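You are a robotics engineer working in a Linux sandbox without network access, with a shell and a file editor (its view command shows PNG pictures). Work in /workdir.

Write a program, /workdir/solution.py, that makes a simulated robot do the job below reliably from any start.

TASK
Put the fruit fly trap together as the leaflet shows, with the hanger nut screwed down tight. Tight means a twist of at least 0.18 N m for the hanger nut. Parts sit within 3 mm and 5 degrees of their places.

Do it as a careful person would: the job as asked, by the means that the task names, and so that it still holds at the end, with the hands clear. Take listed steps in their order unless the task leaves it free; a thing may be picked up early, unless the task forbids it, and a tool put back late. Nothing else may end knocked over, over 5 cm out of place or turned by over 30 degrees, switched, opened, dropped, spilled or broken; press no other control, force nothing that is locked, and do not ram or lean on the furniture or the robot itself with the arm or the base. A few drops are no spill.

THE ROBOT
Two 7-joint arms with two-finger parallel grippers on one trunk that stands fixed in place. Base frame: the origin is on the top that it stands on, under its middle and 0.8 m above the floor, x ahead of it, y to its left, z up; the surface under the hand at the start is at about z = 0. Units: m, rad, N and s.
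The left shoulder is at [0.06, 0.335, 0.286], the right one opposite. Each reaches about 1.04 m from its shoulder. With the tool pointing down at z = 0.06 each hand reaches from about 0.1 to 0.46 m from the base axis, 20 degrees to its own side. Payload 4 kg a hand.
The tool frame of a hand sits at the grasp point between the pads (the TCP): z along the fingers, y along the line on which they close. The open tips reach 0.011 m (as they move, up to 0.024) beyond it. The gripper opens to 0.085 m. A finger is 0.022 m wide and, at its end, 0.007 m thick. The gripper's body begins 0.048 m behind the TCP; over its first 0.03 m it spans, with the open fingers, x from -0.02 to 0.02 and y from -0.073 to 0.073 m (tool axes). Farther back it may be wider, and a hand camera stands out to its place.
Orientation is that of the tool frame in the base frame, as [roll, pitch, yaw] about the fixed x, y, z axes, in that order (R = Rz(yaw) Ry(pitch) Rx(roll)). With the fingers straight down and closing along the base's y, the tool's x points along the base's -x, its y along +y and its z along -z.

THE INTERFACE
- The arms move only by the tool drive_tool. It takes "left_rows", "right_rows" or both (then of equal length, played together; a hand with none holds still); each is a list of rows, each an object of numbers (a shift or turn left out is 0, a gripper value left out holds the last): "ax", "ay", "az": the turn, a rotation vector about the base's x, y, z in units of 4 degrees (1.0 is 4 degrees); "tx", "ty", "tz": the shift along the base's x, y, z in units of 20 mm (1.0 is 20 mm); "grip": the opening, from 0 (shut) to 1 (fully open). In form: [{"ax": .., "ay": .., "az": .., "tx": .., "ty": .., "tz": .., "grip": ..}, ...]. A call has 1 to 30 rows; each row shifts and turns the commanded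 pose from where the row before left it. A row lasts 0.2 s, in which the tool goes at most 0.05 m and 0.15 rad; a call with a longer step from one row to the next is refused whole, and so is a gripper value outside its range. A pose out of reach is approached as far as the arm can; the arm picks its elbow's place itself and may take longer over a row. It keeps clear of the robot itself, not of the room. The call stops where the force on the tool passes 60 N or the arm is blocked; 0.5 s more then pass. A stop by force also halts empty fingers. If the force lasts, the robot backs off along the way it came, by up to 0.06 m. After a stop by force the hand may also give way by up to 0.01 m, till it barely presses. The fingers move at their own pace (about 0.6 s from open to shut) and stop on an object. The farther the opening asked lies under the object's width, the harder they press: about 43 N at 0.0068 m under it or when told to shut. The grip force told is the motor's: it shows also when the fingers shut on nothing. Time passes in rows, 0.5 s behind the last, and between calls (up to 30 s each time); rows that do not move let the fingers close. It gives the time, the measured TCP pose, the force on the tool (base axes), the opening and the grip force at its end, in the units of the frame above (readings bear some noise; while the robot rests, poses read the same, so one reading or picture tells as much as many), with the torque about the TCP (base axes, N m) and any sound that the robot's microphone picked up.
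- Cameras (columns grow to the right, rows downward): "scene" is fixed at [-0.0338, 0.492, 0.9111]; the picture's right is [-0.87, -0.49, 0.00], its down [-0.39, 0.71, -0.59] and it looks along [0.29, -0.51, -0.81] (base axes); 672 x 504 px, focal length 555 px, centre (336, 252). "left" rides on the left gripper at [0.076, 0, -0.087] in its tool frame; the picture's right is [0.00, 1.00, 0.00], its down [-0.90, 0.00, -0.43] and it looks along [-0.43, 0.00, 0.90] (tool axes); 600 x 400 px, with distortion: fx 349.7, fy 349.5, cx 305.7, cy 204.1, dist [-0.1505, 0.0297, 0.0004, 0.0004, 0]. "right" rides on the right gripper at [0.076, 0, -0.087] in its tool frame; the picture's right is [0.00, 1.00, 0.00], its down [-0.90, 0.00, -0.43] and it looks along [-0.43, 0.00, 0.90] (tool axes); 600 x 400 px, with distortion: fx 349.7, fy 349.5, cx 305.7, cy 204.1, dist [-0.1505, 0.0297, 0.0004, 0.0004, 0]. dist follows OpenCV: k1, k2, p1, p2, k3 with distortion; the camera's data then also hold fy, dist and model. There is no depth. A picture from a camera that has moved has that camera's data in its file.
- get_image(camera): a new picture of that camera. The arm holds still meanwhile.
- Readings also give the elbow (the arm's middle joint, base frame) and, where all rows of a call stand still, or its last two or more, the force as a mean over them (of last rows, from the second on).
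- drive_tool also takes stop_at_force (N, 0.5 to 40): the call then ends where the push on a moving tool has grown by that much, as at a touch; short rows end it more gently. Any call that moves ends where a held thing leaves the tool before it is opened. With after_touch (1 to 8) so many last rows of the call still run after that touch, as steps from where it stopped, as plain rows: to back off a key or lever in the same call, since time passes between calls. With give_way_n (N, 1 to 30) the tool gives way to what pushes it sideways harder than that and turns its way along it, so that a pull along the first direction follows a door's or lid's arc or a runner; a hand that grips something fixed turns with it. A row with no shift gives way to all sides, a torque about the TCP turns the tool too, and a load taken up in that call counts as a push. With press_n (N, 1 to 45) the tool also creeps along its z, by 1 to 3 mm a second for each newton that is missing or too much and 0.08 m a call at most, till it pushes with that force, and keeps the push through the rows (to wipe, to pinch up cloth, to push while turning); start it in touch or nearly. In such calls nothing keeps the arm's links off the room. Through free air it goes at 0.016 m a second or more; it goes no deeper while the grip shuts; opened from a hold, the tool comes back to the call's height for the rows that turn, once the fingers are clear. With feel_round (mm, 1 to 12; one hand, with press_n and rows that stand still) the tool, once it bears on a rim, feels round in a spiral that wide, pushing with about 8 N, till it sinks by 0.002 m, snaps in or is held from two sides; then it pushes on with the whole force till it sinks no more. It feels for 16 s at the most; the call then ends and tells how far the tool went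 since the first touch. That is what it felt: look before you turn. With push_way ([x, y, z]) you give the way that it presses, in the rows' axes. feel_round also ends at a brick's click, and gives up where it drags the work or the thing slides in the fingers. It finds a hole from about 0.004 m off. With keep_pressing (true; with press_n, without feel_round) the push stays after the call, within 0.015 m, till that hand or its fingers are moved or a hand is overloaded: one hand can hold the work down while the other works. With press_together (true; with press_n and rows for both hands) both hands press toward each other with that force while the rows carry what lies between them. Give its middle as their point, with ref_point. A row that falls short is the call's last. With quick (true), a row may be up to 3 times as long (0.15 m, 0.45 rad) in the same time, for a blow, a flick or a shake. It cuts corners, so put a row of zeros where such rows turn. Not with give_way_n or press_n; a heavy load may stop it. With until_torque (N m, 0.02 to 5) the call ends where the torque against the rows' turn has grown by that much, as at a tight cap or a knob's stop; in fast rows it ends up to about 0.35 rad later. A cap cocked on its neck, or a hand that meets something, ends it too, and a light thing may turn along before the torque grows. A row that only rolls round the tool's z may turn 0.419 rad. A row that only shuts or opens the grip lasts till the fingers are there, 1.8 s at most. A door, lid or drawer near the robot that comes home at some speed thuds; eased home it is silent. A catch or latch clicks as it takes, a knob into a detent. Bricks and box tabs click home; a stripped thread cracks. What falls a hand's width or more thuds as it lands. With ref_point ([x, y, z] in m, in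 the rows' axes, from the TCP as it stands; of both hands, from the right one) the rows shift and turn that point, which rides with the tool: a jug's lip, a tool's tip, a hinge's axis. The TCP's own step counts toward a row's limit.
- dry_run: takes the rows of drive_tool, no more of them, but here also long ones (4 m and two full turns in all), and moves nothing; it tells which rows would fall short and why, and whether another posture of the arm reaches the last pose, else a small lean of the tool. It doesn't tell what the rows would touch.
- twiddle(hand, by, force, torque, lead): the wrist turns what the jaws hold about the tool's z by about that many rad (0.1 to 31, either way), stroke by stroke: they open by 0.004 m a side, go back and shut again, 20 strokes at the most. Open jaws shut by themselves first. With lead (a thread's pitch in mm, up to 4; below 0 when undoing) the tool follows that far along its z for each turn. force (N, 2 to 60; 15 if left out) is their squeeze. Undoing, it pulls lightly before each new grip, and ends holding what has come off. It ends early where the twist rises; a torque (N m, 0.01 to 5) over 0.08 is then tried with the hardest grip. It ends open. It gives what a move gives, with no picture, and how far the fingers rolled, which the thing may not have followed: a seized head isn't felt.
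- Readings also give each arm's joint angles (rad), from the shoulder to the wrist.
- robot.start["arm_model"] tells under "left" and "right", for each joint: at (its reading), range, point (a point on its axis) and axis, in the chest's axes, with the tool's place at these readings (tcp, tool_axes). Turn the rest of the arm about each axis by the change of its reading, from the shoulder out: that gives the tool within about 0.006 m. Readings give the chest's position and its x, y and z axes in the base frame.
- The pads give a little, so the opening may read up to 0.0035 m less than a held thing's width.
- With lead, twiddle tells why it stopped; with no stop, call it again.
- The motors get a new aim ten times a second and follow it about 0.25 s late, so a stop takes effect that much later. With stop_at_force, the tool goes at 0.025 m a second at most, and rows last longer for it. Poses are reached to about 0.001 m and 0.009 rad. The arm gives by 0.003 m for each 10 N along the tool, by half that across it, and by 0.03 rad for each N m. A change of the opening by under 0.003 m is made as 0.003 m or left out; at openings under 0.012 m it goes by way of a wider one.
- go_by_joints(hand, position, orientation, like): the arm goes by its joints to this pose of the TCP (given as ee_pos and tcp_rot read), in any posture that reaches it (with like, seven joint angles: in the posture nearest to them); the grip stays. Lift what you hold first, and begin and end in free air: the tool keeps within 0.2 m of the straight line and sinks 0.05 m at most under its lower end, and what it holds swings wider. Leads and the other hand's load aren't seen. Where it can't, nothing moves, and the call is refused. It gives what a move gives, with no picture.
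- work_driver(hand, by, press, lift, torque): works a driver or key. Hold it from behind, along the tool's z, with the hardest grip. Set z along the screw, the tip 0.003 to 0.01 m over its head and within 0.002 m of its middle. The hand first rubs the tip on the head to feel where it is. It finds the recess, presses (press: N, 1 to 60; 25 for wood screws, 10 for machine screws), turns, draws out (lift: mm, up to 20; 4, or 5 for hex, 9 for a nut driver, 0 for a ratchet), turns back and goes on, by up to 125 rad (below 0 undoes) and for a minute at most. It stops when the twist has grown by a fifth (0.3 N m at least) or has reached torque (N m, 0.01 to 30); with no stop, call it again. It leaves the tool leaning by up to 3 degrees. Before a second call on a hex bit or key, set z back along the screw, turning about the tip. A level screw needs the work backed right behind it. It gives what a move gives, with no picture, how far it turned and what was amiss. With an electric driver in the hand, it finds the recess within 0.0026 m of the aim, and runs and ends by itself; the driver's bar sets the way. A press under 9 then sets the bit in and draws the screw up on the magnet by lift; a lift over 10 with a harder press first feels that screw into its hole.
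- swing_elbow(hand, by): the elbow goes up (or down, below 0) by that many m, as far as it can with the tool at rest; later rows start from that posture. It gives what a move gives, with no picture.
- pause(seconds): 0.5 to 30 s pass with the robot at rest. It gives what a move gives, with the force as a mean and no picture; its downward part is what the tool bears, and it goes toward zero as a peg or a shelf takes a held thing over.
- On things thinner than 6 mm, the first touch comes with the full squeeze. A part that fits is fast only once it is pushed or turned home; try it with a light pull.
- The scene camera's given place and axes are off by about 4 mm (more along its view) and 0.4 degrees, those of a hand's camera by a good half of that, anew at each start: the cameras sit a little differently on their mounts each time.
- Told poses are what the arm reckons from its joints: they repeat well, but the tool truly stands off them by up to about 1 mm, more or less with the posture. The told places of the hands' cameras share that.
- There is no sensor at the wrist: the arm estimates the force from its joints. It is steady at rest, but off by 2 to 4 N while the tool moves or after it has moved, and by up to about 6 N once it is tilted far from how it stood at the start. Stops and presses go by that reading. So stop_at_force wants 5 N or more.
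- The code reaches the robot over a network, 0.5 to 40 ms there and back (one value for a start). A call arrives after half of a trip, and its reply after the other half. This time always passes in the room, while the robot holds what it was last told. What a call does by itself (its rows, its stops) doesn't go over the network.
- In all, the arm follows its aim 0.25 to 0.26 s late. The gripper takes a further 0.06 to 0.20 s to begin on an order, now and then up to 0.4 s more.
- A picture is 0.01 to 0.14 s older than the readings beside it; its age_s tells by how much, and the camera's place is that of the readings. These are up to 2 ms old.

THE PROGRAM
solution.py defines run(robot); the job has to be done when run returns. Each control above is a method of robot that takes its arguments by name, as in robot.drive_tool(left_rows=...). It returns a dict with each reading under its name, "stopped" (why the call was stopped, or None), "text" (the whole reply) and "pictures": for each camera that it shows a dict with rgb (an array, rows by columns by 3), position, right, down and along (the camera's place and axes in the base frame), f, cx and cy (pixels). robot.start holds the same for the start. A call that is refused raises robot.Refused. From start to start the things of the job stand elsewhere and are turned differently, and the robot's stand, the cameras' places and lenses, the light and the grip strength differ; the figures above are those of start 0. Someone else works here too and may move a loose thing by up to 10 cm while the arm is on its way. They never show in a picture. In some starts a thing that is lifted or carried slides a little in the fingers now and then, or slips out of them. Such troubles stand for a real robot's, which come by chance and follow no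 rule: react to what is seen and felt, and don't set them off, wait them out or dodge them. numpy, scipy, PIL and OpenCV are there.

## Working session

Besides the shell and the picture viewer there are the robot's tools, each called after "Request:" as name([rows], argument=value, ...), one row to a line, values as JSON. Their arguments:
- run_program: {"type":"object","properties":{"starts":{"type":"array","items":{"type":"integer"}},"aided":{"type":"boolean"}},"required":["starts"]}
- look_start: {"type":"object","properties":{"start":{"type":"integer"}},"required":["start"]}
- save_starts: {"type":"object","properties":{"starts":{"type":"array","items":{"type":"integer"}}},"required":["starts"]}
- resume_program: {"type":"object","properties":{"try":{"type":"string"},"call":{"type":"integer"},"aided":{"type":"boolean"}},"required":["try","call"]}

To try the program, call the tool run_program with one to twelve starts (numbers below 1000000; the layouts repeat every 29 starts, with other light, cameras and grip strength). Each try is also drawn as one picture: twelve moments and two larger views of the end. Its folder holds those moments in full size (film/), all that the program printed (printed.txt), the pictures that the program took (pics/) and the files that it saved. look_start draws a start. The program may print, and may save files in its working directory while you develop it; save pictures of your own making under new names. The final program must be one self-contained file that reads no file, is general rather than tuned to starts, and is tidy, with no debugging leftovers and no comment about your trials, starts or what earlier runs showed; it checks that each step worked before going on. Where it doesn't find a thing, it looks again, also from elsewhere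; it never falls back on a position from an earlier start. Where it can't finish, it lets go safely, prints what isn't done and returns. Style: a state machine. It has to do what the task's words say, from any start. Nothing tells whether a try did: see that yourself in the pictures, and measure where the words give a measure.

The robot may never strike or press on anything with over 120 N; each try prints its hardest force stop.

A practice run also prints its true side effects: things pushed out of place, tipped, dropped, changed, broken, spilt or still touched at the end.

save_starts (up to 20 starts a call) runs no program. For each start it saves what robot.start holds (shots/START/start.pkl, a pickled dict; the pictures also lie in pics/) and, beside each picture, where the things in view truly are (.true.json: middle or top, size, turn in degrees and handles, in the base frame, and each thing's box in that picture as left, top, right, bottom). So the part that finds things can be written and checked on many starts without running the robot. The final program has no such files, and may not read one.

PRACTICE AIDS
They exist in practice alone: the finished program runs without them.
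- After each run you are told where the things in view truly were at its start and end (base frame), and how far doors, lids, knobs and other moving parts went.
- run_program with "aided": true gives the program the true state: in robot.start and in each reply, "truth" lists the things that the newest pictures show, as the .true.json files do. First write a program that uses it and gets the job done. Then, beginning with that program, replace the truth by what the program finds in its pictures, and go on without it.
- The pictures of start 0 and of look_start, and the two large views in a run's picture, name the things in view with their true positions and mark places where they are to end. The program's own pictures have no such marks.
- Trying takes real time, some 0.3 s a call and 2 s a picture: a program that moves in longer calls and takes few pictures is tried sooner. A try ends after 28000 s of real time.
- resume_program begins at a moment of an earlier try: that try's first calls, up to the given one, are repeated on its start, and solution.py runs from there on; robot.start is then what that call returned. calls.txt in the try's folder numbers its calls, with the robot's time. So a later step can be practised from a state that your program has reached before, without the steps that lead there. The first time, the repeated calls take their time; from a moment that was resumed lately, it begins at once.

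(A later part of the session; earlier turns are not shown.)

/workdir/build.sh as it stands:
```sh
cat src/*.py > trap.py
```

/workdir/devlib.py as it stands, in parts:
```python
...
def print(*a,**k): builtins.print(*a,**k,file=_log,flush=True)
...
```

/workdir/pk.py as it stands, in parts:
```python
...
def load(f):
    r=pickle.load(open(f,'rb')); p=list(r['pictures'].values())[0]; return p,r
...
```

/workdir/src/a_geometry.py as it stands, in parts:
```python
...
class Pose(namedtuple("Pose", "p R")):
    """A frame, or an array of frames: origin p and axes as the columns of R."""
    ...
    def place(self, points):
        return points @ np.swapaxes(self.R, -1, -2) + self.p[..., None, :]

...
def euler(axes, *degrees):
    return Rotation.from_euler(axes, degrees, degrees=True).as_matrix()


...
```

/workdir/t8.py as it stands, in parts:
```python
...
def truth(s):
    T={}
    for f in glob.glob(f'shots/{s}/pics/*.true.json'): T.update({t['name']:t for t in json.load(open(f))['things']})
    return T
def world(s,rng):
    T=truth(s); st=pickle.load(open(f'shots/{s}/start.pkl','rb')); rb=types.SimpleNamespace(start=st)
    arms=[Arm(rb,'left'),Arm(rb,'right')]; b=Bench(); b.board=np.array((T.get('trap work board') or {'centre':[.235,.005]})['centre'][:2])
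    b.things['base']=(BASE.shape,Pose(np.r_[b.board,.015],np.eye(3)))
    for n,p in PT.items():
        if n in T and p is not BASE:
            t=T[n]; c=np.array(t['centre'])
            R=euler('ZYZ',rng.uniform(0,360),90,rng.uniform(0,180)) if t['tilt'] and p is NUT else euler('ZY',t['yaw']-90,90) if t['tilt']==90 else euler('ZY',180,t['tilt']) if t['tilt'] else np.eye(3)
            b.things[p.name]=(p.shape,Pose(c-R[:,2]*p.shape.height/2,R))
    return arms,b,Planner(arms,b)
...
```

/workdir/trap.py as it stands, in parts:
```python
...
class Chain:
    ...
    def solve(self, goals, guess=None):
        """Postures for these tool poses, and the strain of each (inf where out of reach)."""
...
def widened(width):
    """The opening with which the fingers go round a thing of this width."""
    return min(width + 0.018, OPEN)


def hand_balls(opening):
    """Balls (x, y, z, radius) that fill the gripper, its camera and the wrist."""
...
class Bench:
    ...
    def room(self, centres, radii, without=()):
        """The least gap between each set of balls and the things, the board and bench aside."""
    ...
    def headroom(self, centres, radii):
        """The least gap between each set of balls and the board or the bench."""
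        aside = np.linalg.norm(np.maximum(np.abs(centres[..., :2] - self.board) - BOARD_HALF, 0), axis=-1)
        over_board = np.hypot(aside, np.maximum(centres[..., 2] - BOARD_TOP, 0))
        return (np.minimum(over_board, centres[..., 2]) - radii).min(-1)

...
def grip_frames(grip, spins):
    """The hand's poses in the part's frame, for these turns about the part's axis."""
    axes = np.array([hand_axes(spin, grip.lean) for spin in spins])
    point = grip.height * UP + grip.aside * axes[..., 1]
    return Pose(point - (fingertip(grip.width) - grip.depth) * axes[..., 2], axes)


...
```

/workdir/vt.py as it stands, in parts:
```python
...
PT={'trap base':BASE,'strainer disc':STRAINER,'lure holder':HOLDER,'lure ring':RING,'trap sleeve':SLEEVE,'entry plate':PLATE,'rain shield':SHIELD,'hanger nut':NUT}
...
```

```bash
cd /workdir && sed -i 's/return Rotation.from_euler(axes, degrees, degrees=True).as_matrix()/return Rotation.from_euler(axes, degrees, degrees=True).as_matrix().reshape(3, 3)/' src/a_geometry.py && sh build.sh && export OMP_NUM_THREADS=1; (python3 t8.py 0 14 > o1.txt 2>&1 &) ; python3 t8.py 14 29 > o2.txt 2>&1; sleep 5; cat o1.txt o2.txt
```

```text
0: | dis 0.6 l g37 h-135 | hol 0.6 l g37 h-75 | rin 0.9 l g55 h17 | sle 0.3 r g22 h150 | pla 0.4 l g37 h-150 | shi 0.4 r g37 h135 | nut 3.2 r g55 h-131 >(0.23,-0.22,t0) 0.1 l g0 h169 4s
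1: | dis 0.5 r g37 h165 | hol 0.6 l g37 h-75 | rin 0.4 l g37 h-150 | sle 0.3 r g22 h150 | pla 0.5 l g37 h-135 | shi 0.4 r g37 h135 2s
2: | dis 0.4 l g37 h-135 | hol 0.5 l g37 h-75 | rin 0.9 l g55 h-4 | sle 0.3 r g22 h150 | pla 0.5 l g37 h-135 | shi 0.4 r g37 h135 | nut NONE 2s
3: | dis 0.6 r g37 h180 | hol 0.7 l g37 h-75 | rin 0.4 l g37 h-165 | sle 0.2 r g22 h150 | pla 0.5 l g37 h-135 | shi 0.4 r g37 h135 | nut 3.5 r g64 h31 >(0.23,-0.22,t0) 0.3 l g0 h148 4s
4: | hol 1.3 l g37 h-15 | rin 0.4 l g37 h-150 | sle 0.3 r g22 h150 | pla 0.5 l g37 h-135 | shi 0.4 r g37 h135 | nut 6.4 l g-90 h160 >(0.22,-0.07,t90) 3.5 l g64 h0 >(0.23,0.18,t0) 0.1 r g0 h152 5s
5: | dis 0.5 r g37 h150 | hol 0.6 l g37 h-75 | rin 0.8 l g46 h-172 | sle 0.3 r g22 h150 | pla 0.4 r g37 h135 | shi 0.4 r g37 h120 | nut NONE 2s
6: | dis 0.4 l g37 h-135 | hol 0.5 l g37 h-75 | rin 0.5 l g37 h-165 | sle 0.3 r g22 h150 | pla 0.4 l g37 h-135 | shi 0.4 r g37 h135 | nut 7.2 r g90 h-166 >(0.25,0.18,t90) 3.1 r g64 h180 >(0.23,-0.17,t0) 0.1 l g0 h-178 5s
7: | dis 0.5 l g37 h-135 | hol 4.6 l g-35 h12 >(0.31,-0.20,t0) 0.5 l g37 h-120 | rin 0.4 l g37 h-150 | sle 0.3 r g22 h150 | pla 0.5 l g37 h-135 | shi 0.4 r g37 h135 4s
8: | dis 0.5 r g37 h135 | hol 0.5 l g37 h-150 | rin 1.0 l g55 h2 | sle 0.3 r g22 h150 | pla 0.4 l g37 h-150 | shi 0.4 r g37 h150 | nut 6.8 l g90 h118 >(0.30,-0.12,t90) 3.1 l g64 h-180 >(0.28,-0.12,t0) 0.1 l g0 h-167 6s
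9: | dis 0.5 r g37 h135 | hol 0.5 l g37 h-150 | rin 0.4 l g37 h-150 | sle 0.3 r g22 h150 | pla 0.5 l g37 h-135 | shi 0.4 r g37 h135 | nut 3.5 l g64 h-47 >(0.28,-0.12,t0) 0.3 l g0 h-113 4s
10: | dis 0.5 r g37 h135 | hol 0.4 l g37 h-135 | rin 0.4 l g37 h-150 | sle 0.3 r g22 h150 | pla 0.4 r g37 h150 | shi 0.4 r g37 h120 | nut 4.2 l g55 h-16 >(0.23,0.23,t0) 0.3 r g0 h97 4s
11: | dis 0.5 r g37 h135 | hol 0.6 r g37 h-75 | rin 0.6 l g46 h173 | sle 0.3 r g22 h135 | pla 0.4 r g37 h150 | shi 0.4 r g37 h120 | nut 4.7 l g-35 h-134 >(0.23,0.00,t0) 0.2 r g0 h135 4s
12: | dis 0.4 l g37 h-135 | hol 2.3 l g55 h-15 | rin NONE | sle 0.3 r g22 h150 | pla 1.1 l g37 h90 | shi 0.4 r g37 h150 1s
13: | dis 0.4 l g37 h-135 | hol 0.5 l g37 h-90 | rin 0.4 l g37 h-150 | sle 0.3 r g22 h165 | pla 0.4 l g37 h-135 | shi 0.4 r g37 h135 | nut 4.0 r g64 h-49 >(0.23,-0.22,t0) 0.3 l g0 h-101 4s
14: | dis 0.5 r g37 h135 | hol 0.6 l g37 h-75 | rin 1.0 l g55 h0 | sle 0.3 r g22 h150 | pla 0.4 l g37 h-150 | shi 0.4 r g37 h135 | nut 3.4 r g55 h-61 >(0.28,-0.12,t0) 0.1 l g0 h-175 4s
15: | dis 0.8 l g37 h-75 | hol 0.5 l g37 h-165 | rin NONE | sle 0.2 r g22 h165 | pla 0.7 l g37 h15 | nut NONE 1s
16: | dis 0.5 r g37 h135 | hol 0.5 l g37 h-150 | rin 0.4 l g37 h-150 | sle 0.3 r g22 h150 | pla 0.5 l g37 h-165 | shi 0.4 r g37 h150 2s
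17: | dis 0.7 l g37 h-75 | hol 3.5 l g-35 h-0 >(0.18,-0.20,t0) 0.4 l g37 h-150 | rin 0.4 l g37 h-135 | sle 0.3 r g22 h165 | pla 1.2 r g37 h120 | shi 0.4 r g37 h150 | nut NONE 5s
18: | dis 0.4 l g37 h-135 | rin 0.4 l g37 h-150 | sle 0.2 r g22 h165 | pla 0.5 l g37 h-135 | shi 0.4 r g37 h135 | nut 6.2 r g120 h144 >(0.25,-0.12,t90) 3.1 l g64 h-180 >(0.23,-0.12,t0) 0.3 l g0 h144 5s
19: | dis 0.4 l g37 h-135 | hol 0.8 l g37 h-90 | rin 0.4 l g37 h-150 | sle 0.2 r g22 h165 | pla 1.3 l g37 h30 | shi 0.4 r g37 h135 | nut 6.4 r g-125 h-29 >(0.17,0.13,t90) 3.4 r g64 h-15 >(0.23,0.18,t0) 0.1 r g0 h167 5s
20: | dis 0.4 l g37 h-150 | hol 0.5 l g37 h-75 | rin 0.4 l g37 h-150 | sle 0.3 r g22 h165 | pla 0.5 l g37 h-135 | shi 0.4 r g37 h135 | nut 6.2 r g120 h101 >(0.30,-0.22,t90) 3.1 l g64 h165 >(0.23,0.18,t0) 0.2 r g0 h143 6s
21: | dis 0.5 l g37 h-75 | hol 1.0 l g37 h-30 | rin NONE | sle 0.3 r g22 h150 | pla 0.7 l g37 h15 | shi 0.5 r g37 h75 | nut 3.3 r g55 h-79 >(0.23,-0.17,t0) 0.1 l g0 h-146 3s
22: | dis 0.6 l g37 h-135 | hol 0.7 l g37 h-105 | rin 0.4 l g37 h-150 | sle 0.2 r g22 h165 | pla 0.4 l g37 h-135 | shi 0.4 r g37 h135 | nut 6.2 r g120 h132 >(0.25,-0.17,t90) 3.1 l g64 h165 >(0.23,-0.17,t0) 0.1 l g0 h-144 6s
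23: | dis 0.6 r g37 h-105 | hol 1.4 r g37 h105 | rin 0.4 l g37 h-150 | sle 0.3 r g22 h150 | pla 0.5 l g37 h-135 | shi 0.4 r g37 h135 | nut 4.0 r g-35 h70 >(0.28,-0.22,t0) 0.2 l g0 h-155 4s
24: | dis 0.4 l g37 h-135 | hol 0.4 l g37 h-135 | rin 0.9 l g55 h7 | sle 0.3 r g22 h165 | pla 0.5 l g37 h-135 | shi 0.4 r g37 h135 | nut 6.2 r g120 h119 >(0.30,-0.12,t90) 3.1 l g64 h180 >(0.28,-0.22,t0) 0.1 l g0 h-167 5s
25: | dis 0.6 l g37 h-150 | hol 0.5 l g37 h-75 | rin 3.8 l g68 h-2 >(0.21,-0.27,t0) 0.4 l g37 h-150 | sle 0.2 r g22 h165 | pla 0.4 l g37 h-135 | shi 0.4 r g37 h135 4s
26: | dis 0.4 l g37 h-135 | hol 0.5 l g37 h-75 | sle 0.2 r g22 h165 | pla 0.5 l g37 h-135 | shi 0.4 r g37 h135 | nut 3.1 r g64 h177 >(0.23,-0.17,t0) 0.3 l g0 h147 4s
27: | dis 0.5 r g37 h135 | hol 1.5 l g55 h180 | rin 0.4 l g37 h-150 | sle 0.3 r g22 h150 | pla 0.5 l g37 h-135 | shi 0.4 r g37 h135 | nut 3.3 r g55 h-109 >(0.28,-0.12,t0) 0.1 l g0 h176 4s
28: | dis 0.6 r g37 h180 | hol 4.3 l g-18 h180 >(0.18,-0.22,t0) 0.6 r g37 h180 | rin 0.8 l g37 h-15 | sle 0.2 r g22 h165 | pla 0.7 l g37 h15 | shi 0.5 r g37 h75 | nut NONE 5s
```

```bash
cd /workdir && cat > t9.py <<'E'
from t8 import *
import collections
A=collections.defaultdict(list)
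for s in range(29):
    T=truth(s)
    if 'trap work board' not in T: continue
    b=np.r_[T['trap work board']['centre'][:2],0]
    for n,t in T.items():
        if n not in PT and n!='trap work board': A[n].append(np.r_[np.array(t['centre'])-b,t.get('size',[0,0,0]),t.get('yaw',0)*1e-3,t.get('tilt',0)*1e-3])
for n,a in A.items():
    a=np.array(a)*1e3; print(n,len(a),'\n  min',a.min(0).round(),'\n  max',a.max(0).round())
arms,b,P=world(12,np.random.default_rng(0)); print(arms[0].chain.upper,arms[0].chain.fore,arms[0].chain.hand)
for k in ('strainer disc','lure holder'): del b.things[k]
pose=b.things['lure ring'][1]
for end in (pose,pose@Pose(.032*UP,euler('x',180))):
  for g in RING.grips+RING.handling:
    H=end@grip_frames(g,[math.degrees(math.atan2(end.R[2,1],end.R[2,0]))+k for k in (0,180)])
    balls=np.vstack([hand_balls(g.width),hand_balls(widened(g.width))]); c=H.place(balls[:,:3])
    print(g.lean,(b.room(c,balls[:,3],('lure ring',))*1e3).round(),(b.headroom(c,balls[:,3])*1e3).round(1),[a.chain.solve(H)[1].round(1) for a in arms])
E
python3 t9.py; ls runs/002_start1/film | head -3; ls shots/2/pics
```

```text
trap leaflet 22 
  min [198. 219. 167. 420. 193. 265. -91.   0.] 
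  max [198. 219. 167. 420. 193. 265. -91.   0.]
trap leaflet stand 21 
  min [193. 220.  17. 220. 170.  34. -90.   0.] 
  max [193. 220.  17. 220. 170.  34. -90.   0.]
pouch top 22 
  min [ 234. -112.  127.    0.    0.    0.    0.    0.] 
  max [ 234. -112.  127.    0.    0.    0.    0.    0.]
measuring spoon 11 
  min [225.  51.   4. 122.  39.  19. -25.  10.] 
  max [225.  51.   4. 122.  39.  19. -25.  10.]
mycorrhizae pouch 22 
  min [ 174.  -77.   54.  152.   52.  100. -121.   43.] 
  max [ 174.  -77.   54.  152.   52.  100. -121.   43.]
sack top 22 
  min [ 419. -250.  332.    0.    0.    0.    0.    0.] 
  max [ 419. -250.  332.    0.    0.    0.    0.    0.]
potting scoop 11 
  min [  50. -475.   21.  219.   75.   41.  -28.    0.] 
  max [  50. -475.   21.  219.   75.   41.  -28.    0.]
worm castings sack 21 
  min [ 358. -226.  106.  431.  413.  211. -125.    0.] 
  max [ 358. -226.  106.  431.  413.  211. -125.    0.]
bottle cap 5 
  min [ 548.  -95.  321.   46.   46.   16. -122.    0.] 
  max [567.  75. 321.  46.  46.  16. -87.   0.]
measuring jug 3 
  min [ 215. -665.   73.  173.  120.  145. -130.    0.] 
  max [ 215. -665.   73.  173.  120.  145. -130.    0.]
part-used water bottle 1 
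  min [ 567.  -95.  163.  127.  127.  326. -122.    0.] 
  max [ 567.  -95.  163.  127.  127.  326. -122.    0.]
0.42083077358957477 0.3144867723768362 0.30949996999999996
37 [-46. -46.] [-231.1   -5.8] [array([inf, 1.4]), array([inf, inf])]
46 [-50. -50.] [-269.4   -3.5] [array([inf, 0.9]), array([inf, inf])]
55 [-50. -50.] [-301.9   -3.5] [array([inf, 0.5]), array([inf, inf])]
18 [-40. -40.] [-136.3  -50.6] [array([inf, inf]), array([inf, 1.9])]
0 [-40. -40.] [-35. -90.] [array([inf, inf]), array([inf, 2.5])]
-18 [-40. -40.] [  -4.  -136.3] [array([inf, inf]), array([inf, 3.6])]
-35 [-46. -46.] [  -3.5 -223. ] [array([1.6, inf]), array([inf,  5.])]
68 [-50. -50.] [-339.    -3.5] [array([inf, 0.1]), array([inf, inf])]
90 [-25. -25.] [-362.8   -3.5] [array([inf,  0.]), array([inf, inf])]
-60 [-50. -50.] [  -3.5 -318.9] [array([0.3, inf]), array([inf, inf])]
37 [-214.  -38.] [-231.1  -20.8] [array([inf, inf]), array([inf,  0.])]
46 [-201.   10.] [-269.4   -3.5] [array([inf, 1.3]), array([inf, 0.1])]
55 [-180.   29.] [-301.9   -3.5] [array([inf, 0.7]), array([inf, 0.3])]
18 [-213. -122.] [-136.3  -50.6] [array([inf, inf]), array([3.6, 0.2])]
0 [-182. -182.] [-40.2 -90. ] [array([inf, inf]), array([2.1, 1.4])]
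-18 [-122. -213.] [  -6.  -136.3] [array([inf, inf]), array([0.9, 2.9])]
-35 [ -44. -213.] [  -3.5 -223. ] [array([inf, inf]), array([0.3, inf])]
68 [-135.   39.] [-339.    -3.5] [array([inf, 0.2]), array([inf, inf])]
90 [-36.   1.] [-362.8   -3.5] [array([inf,  0.]), array([inf, inf])]
-60 [  14. -163.] [  -3.5 -318.9] [array([0.5, inf]), array([inf, inf])]
000_left.json
000_left.png
000_left.true.json
000_right.json
000_right.png
000_right.true.json
000_scene.json
000_scene.png
000_scene.true.jsonls: cannot access 'runs/002_start1/film': No such file or directory
```

Request:
look_start(start=2)

```text
t: 0.0
left_ee_pos: [0.4183, 0.1906, 0.3546]
left_tcp_rot: [-3.141, 0.0, -3.141]
left_contact_force: [0.0, 0.0, 0.0]
left_torque: [0.0, 0.0, 0.0]
left_opening: 0.0852
left_finger_force: 0.2
left_joint angles: [-0.433, 0.346, -1.127, 1.489, 0.312, 1.503, 2.45]
left_elbow: [0.181, 0.3961, 0.6841]
right_ee_pos: [0.4308, -0.1613, 0.3192]
right_tcp_rot: [-3.141, 0.002, 3.142]
right_contact_force: [0.0, 0.0, 0.0]
right_torque: [0.0, 0.0, 0.0]
right_opening: 0.0852
right_finger_force: 0.1
right_joint angles: [-0.124, 0.325, -0.756, 1.524, 0.225, 1.382, 2.492]
right_elbow: [0.1882, -0.3528, 0.686]
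chest position: [-0.0, 0.0, 0.2858]
chest axes: [[1.0, 0.0, 0.0], [0.0, 1.0, 0.0], [0.0, 0.0, 1.0]]
pictures: runs/022_start2/pics/000_scene.png, runs/022_start2/pics/000_right.png, runs/022_start2/pics/000_left.png
```

View /workdir/runs/022_start2/pics/000_scene.png

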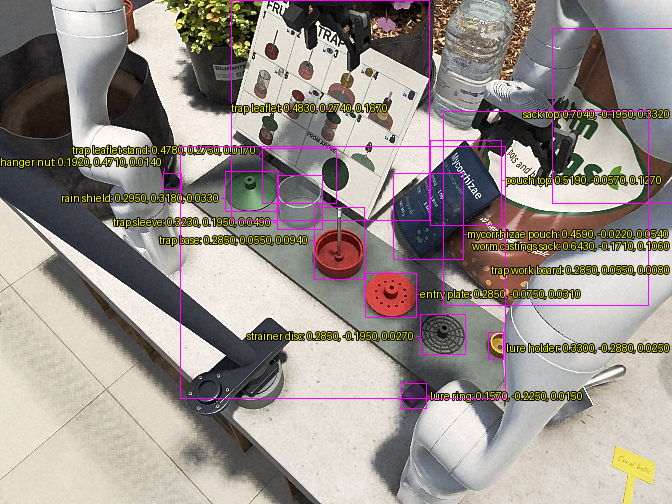

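View /workdir/runs/021_start7/film.png

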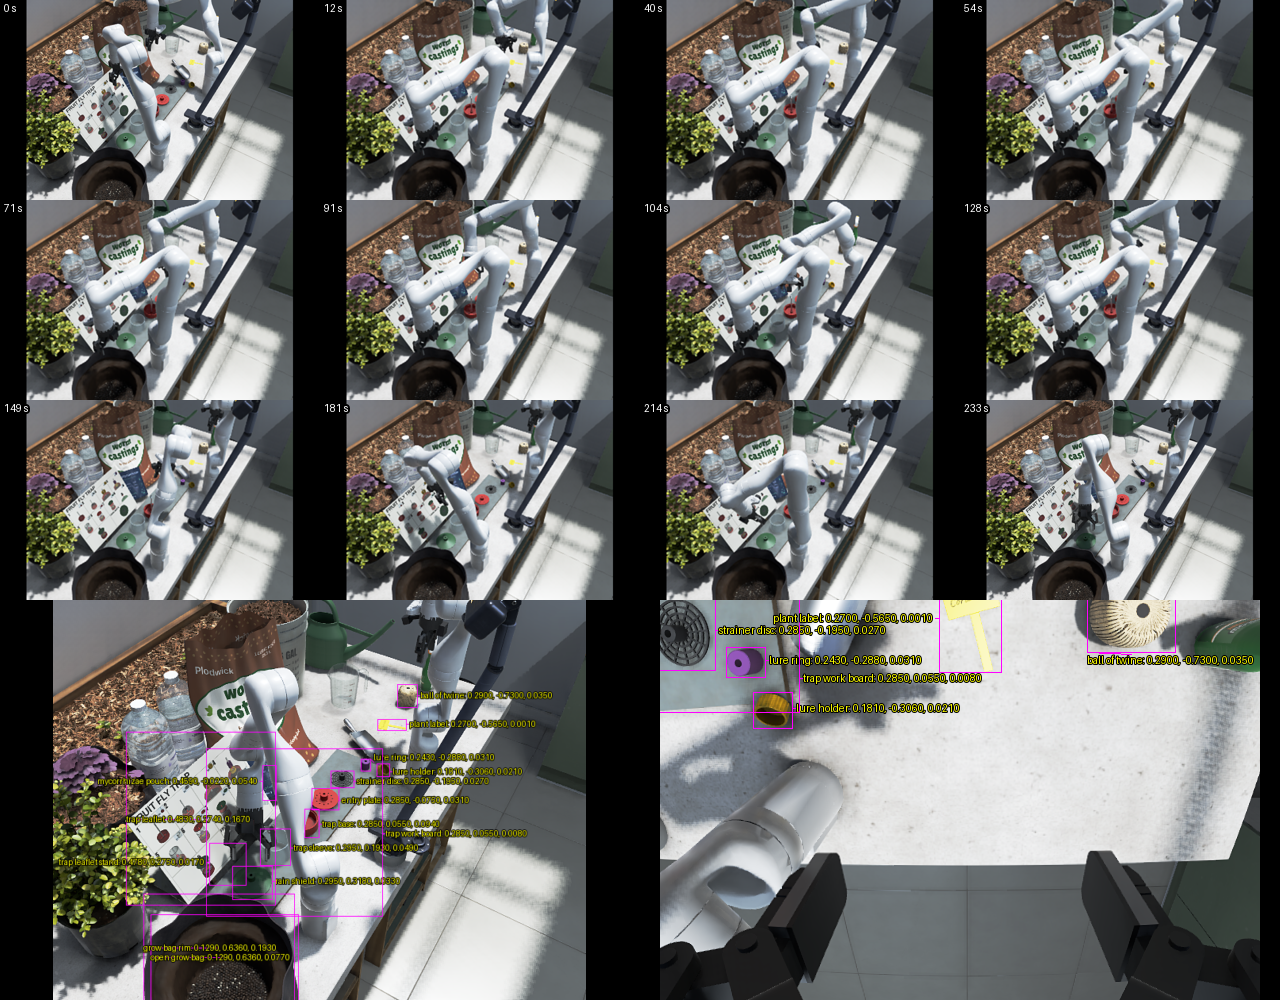

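```bash
cd /workdir && sed -i "s/T.get('trap work board') or {/T.get('trap work board') or T.get('trap base') or {/" t8.py && python3 - <<'E'
import pickle,glob
seen=set()
for f in sorted(glob.glob('runs/021_start7/*.pkl')+glob.glob('runs/005_start14/*.pkl')):
    for t in pickle.load(open(f,'rb')).get('truth',[]):
        if t['name'] not in seen and not t['name'].startswith(('trap','lure','str','entry','rain','hanger')): seen.add(t['name']); t.pop('box',0); print(t)
E
grep -h -i "grow bag\|blueberry" -r runs/*/printed.txt runs/*/pics/*.true.json 2>/dev/null | head -3 | cut -c1-600; grep -l "grow bag" shots/*/pics/*.true.json | head
```

```text
{'name': 'mycorrhizae pouch', 'centre': [0.459, -0.022, 0.054], 'size': [0.152, 0.052, 0.1], 'yaw': -121.0, 'tilt': 43, 'foot_top_z': [0.0, 0.109]}
{'name': 'pouch top', 'centre': [0.519, -0.057, 0.127], 'corners': [[0.587, -0.009, 0.163], [0.526, 0.02, 0.092], [0.454, -0.1, 0.092], [0.508, -0.14, 0.163]], 'top_z': 0.176}
{'name': 'measuring spoon', 'centre': [0.51, 0.106, 0.004], 'size': [0.122, 0.039, 0.019], 'yaw': -25.0, 'tilt': 10, 'foot_top_z': [-0.016, 0.025]}
{'name': 'potting scoop', 'centre': [0.335, -0.42, 0.021], 'size': [0.219, 0.075, 0.041], 'yaw': -28.0, 'tilt': 0, 'foot_top_z': [0.0, 0.041], 'handles': [[0.393, -0.45, 0.025]]}
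{'name': 'sack top', 'centre': [0.704, -0.195, 0.332], 'corners': [[0.768, -0.022, 0.297], [0.695, -0.043, 0.213], [0.603, -0.346, 0.225], [0.764, -0.303, 0.213]], 'top_z': 0.477}
{'name': 'worm castings sack', 'centre': [0.643, -0.171, 0.106], 'size': [0.431, 0.413, 0.211], 'yaw': -125.0, 'tilt': 0, 'foot_top_z': [0.0, 0.211]}
{'name': 'grow bag rim', 'centre': [0.129, 0.636, 0.193], 'corners': [[0.292, 0.676, 0.235], [0.109, 0.797, 0.149], [-0.044, 0.657, 0.237], [0.149, 0.468, 0.234]], 'top_z': 0.246}
{'name': 'plant label', 'centre': [0.27, -0.565, 0.001], 'size': [0.062, 0.105, 0.002], 'yaw': -75.0, 'tilt': 0, 'foot_top_z': [0.0, 0.002]}
{'name': 'dry leaf', 'centre': [0.296, 0.483, 0.001], 'size': [0.01, 0.004, 0.002], 'yaw': -10.0, 'tilt': 0, 'foot_top_z': [0.0, 0.002]}
{'name': 'open grow bag', 'centre': [0.129, 0.636, 0.077], 'size': [0.334, 0.335, 0.153], 'yaw': -90.0, 'tilt': 0, 'foot_top_z': [0.0, 0.153]}
{'name': 'blueberry plant', 'centre': [0.55, 0.621, 0.26], 'size': [0.357, 0.321, 0.512], 'yaw': -90.0, 'tilt': 0, 'foot_top_z': [0.003, 0.518]}
{'name': 'black nursery pot', 'centre': [0.533, 0.633, 0.093], 'size': [0.223, 0.223, 0.186], 'yaw': -38.0, 'tilt': 0, 'foot_top_z': [0.0, 0.186]}
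{'name': 'bark crumb', 'centre': [0.291, 0.511, 0.001], 'size': [0.005, 0.002, 0.001], 'yaw': -64.0, 'tilt': 0, 'foot_top_z': [0.0, 0.001]}
{'name': 'measuring jug', 'centre': [0.5, -0.61, 0.073], 'size': [0.173, 0.12, 0.145], 'yaw': -130.0, 'tilt': 0, 'foot_top_z': [0.0, 0.145], 'handles': [[0.448, -0.672, 0.08]]}
{'name': 'ball of twine', 'centre': [0.29, -0.73, 0.035], 'size': [0.073, 0.073, 0.07], 'yaw': -90.0, 'tilt': 0, 'foot_top_z': [0.0, 0.07]}
{'name': 'small spray bottle', 'centre': [0.27, -0.885, 0.112], 'size': [0.099, 0.052, 0.225], 'yaw': 110.0, 'tilt': 0, 'foot_top_z': [0.0, 0.225]}
```

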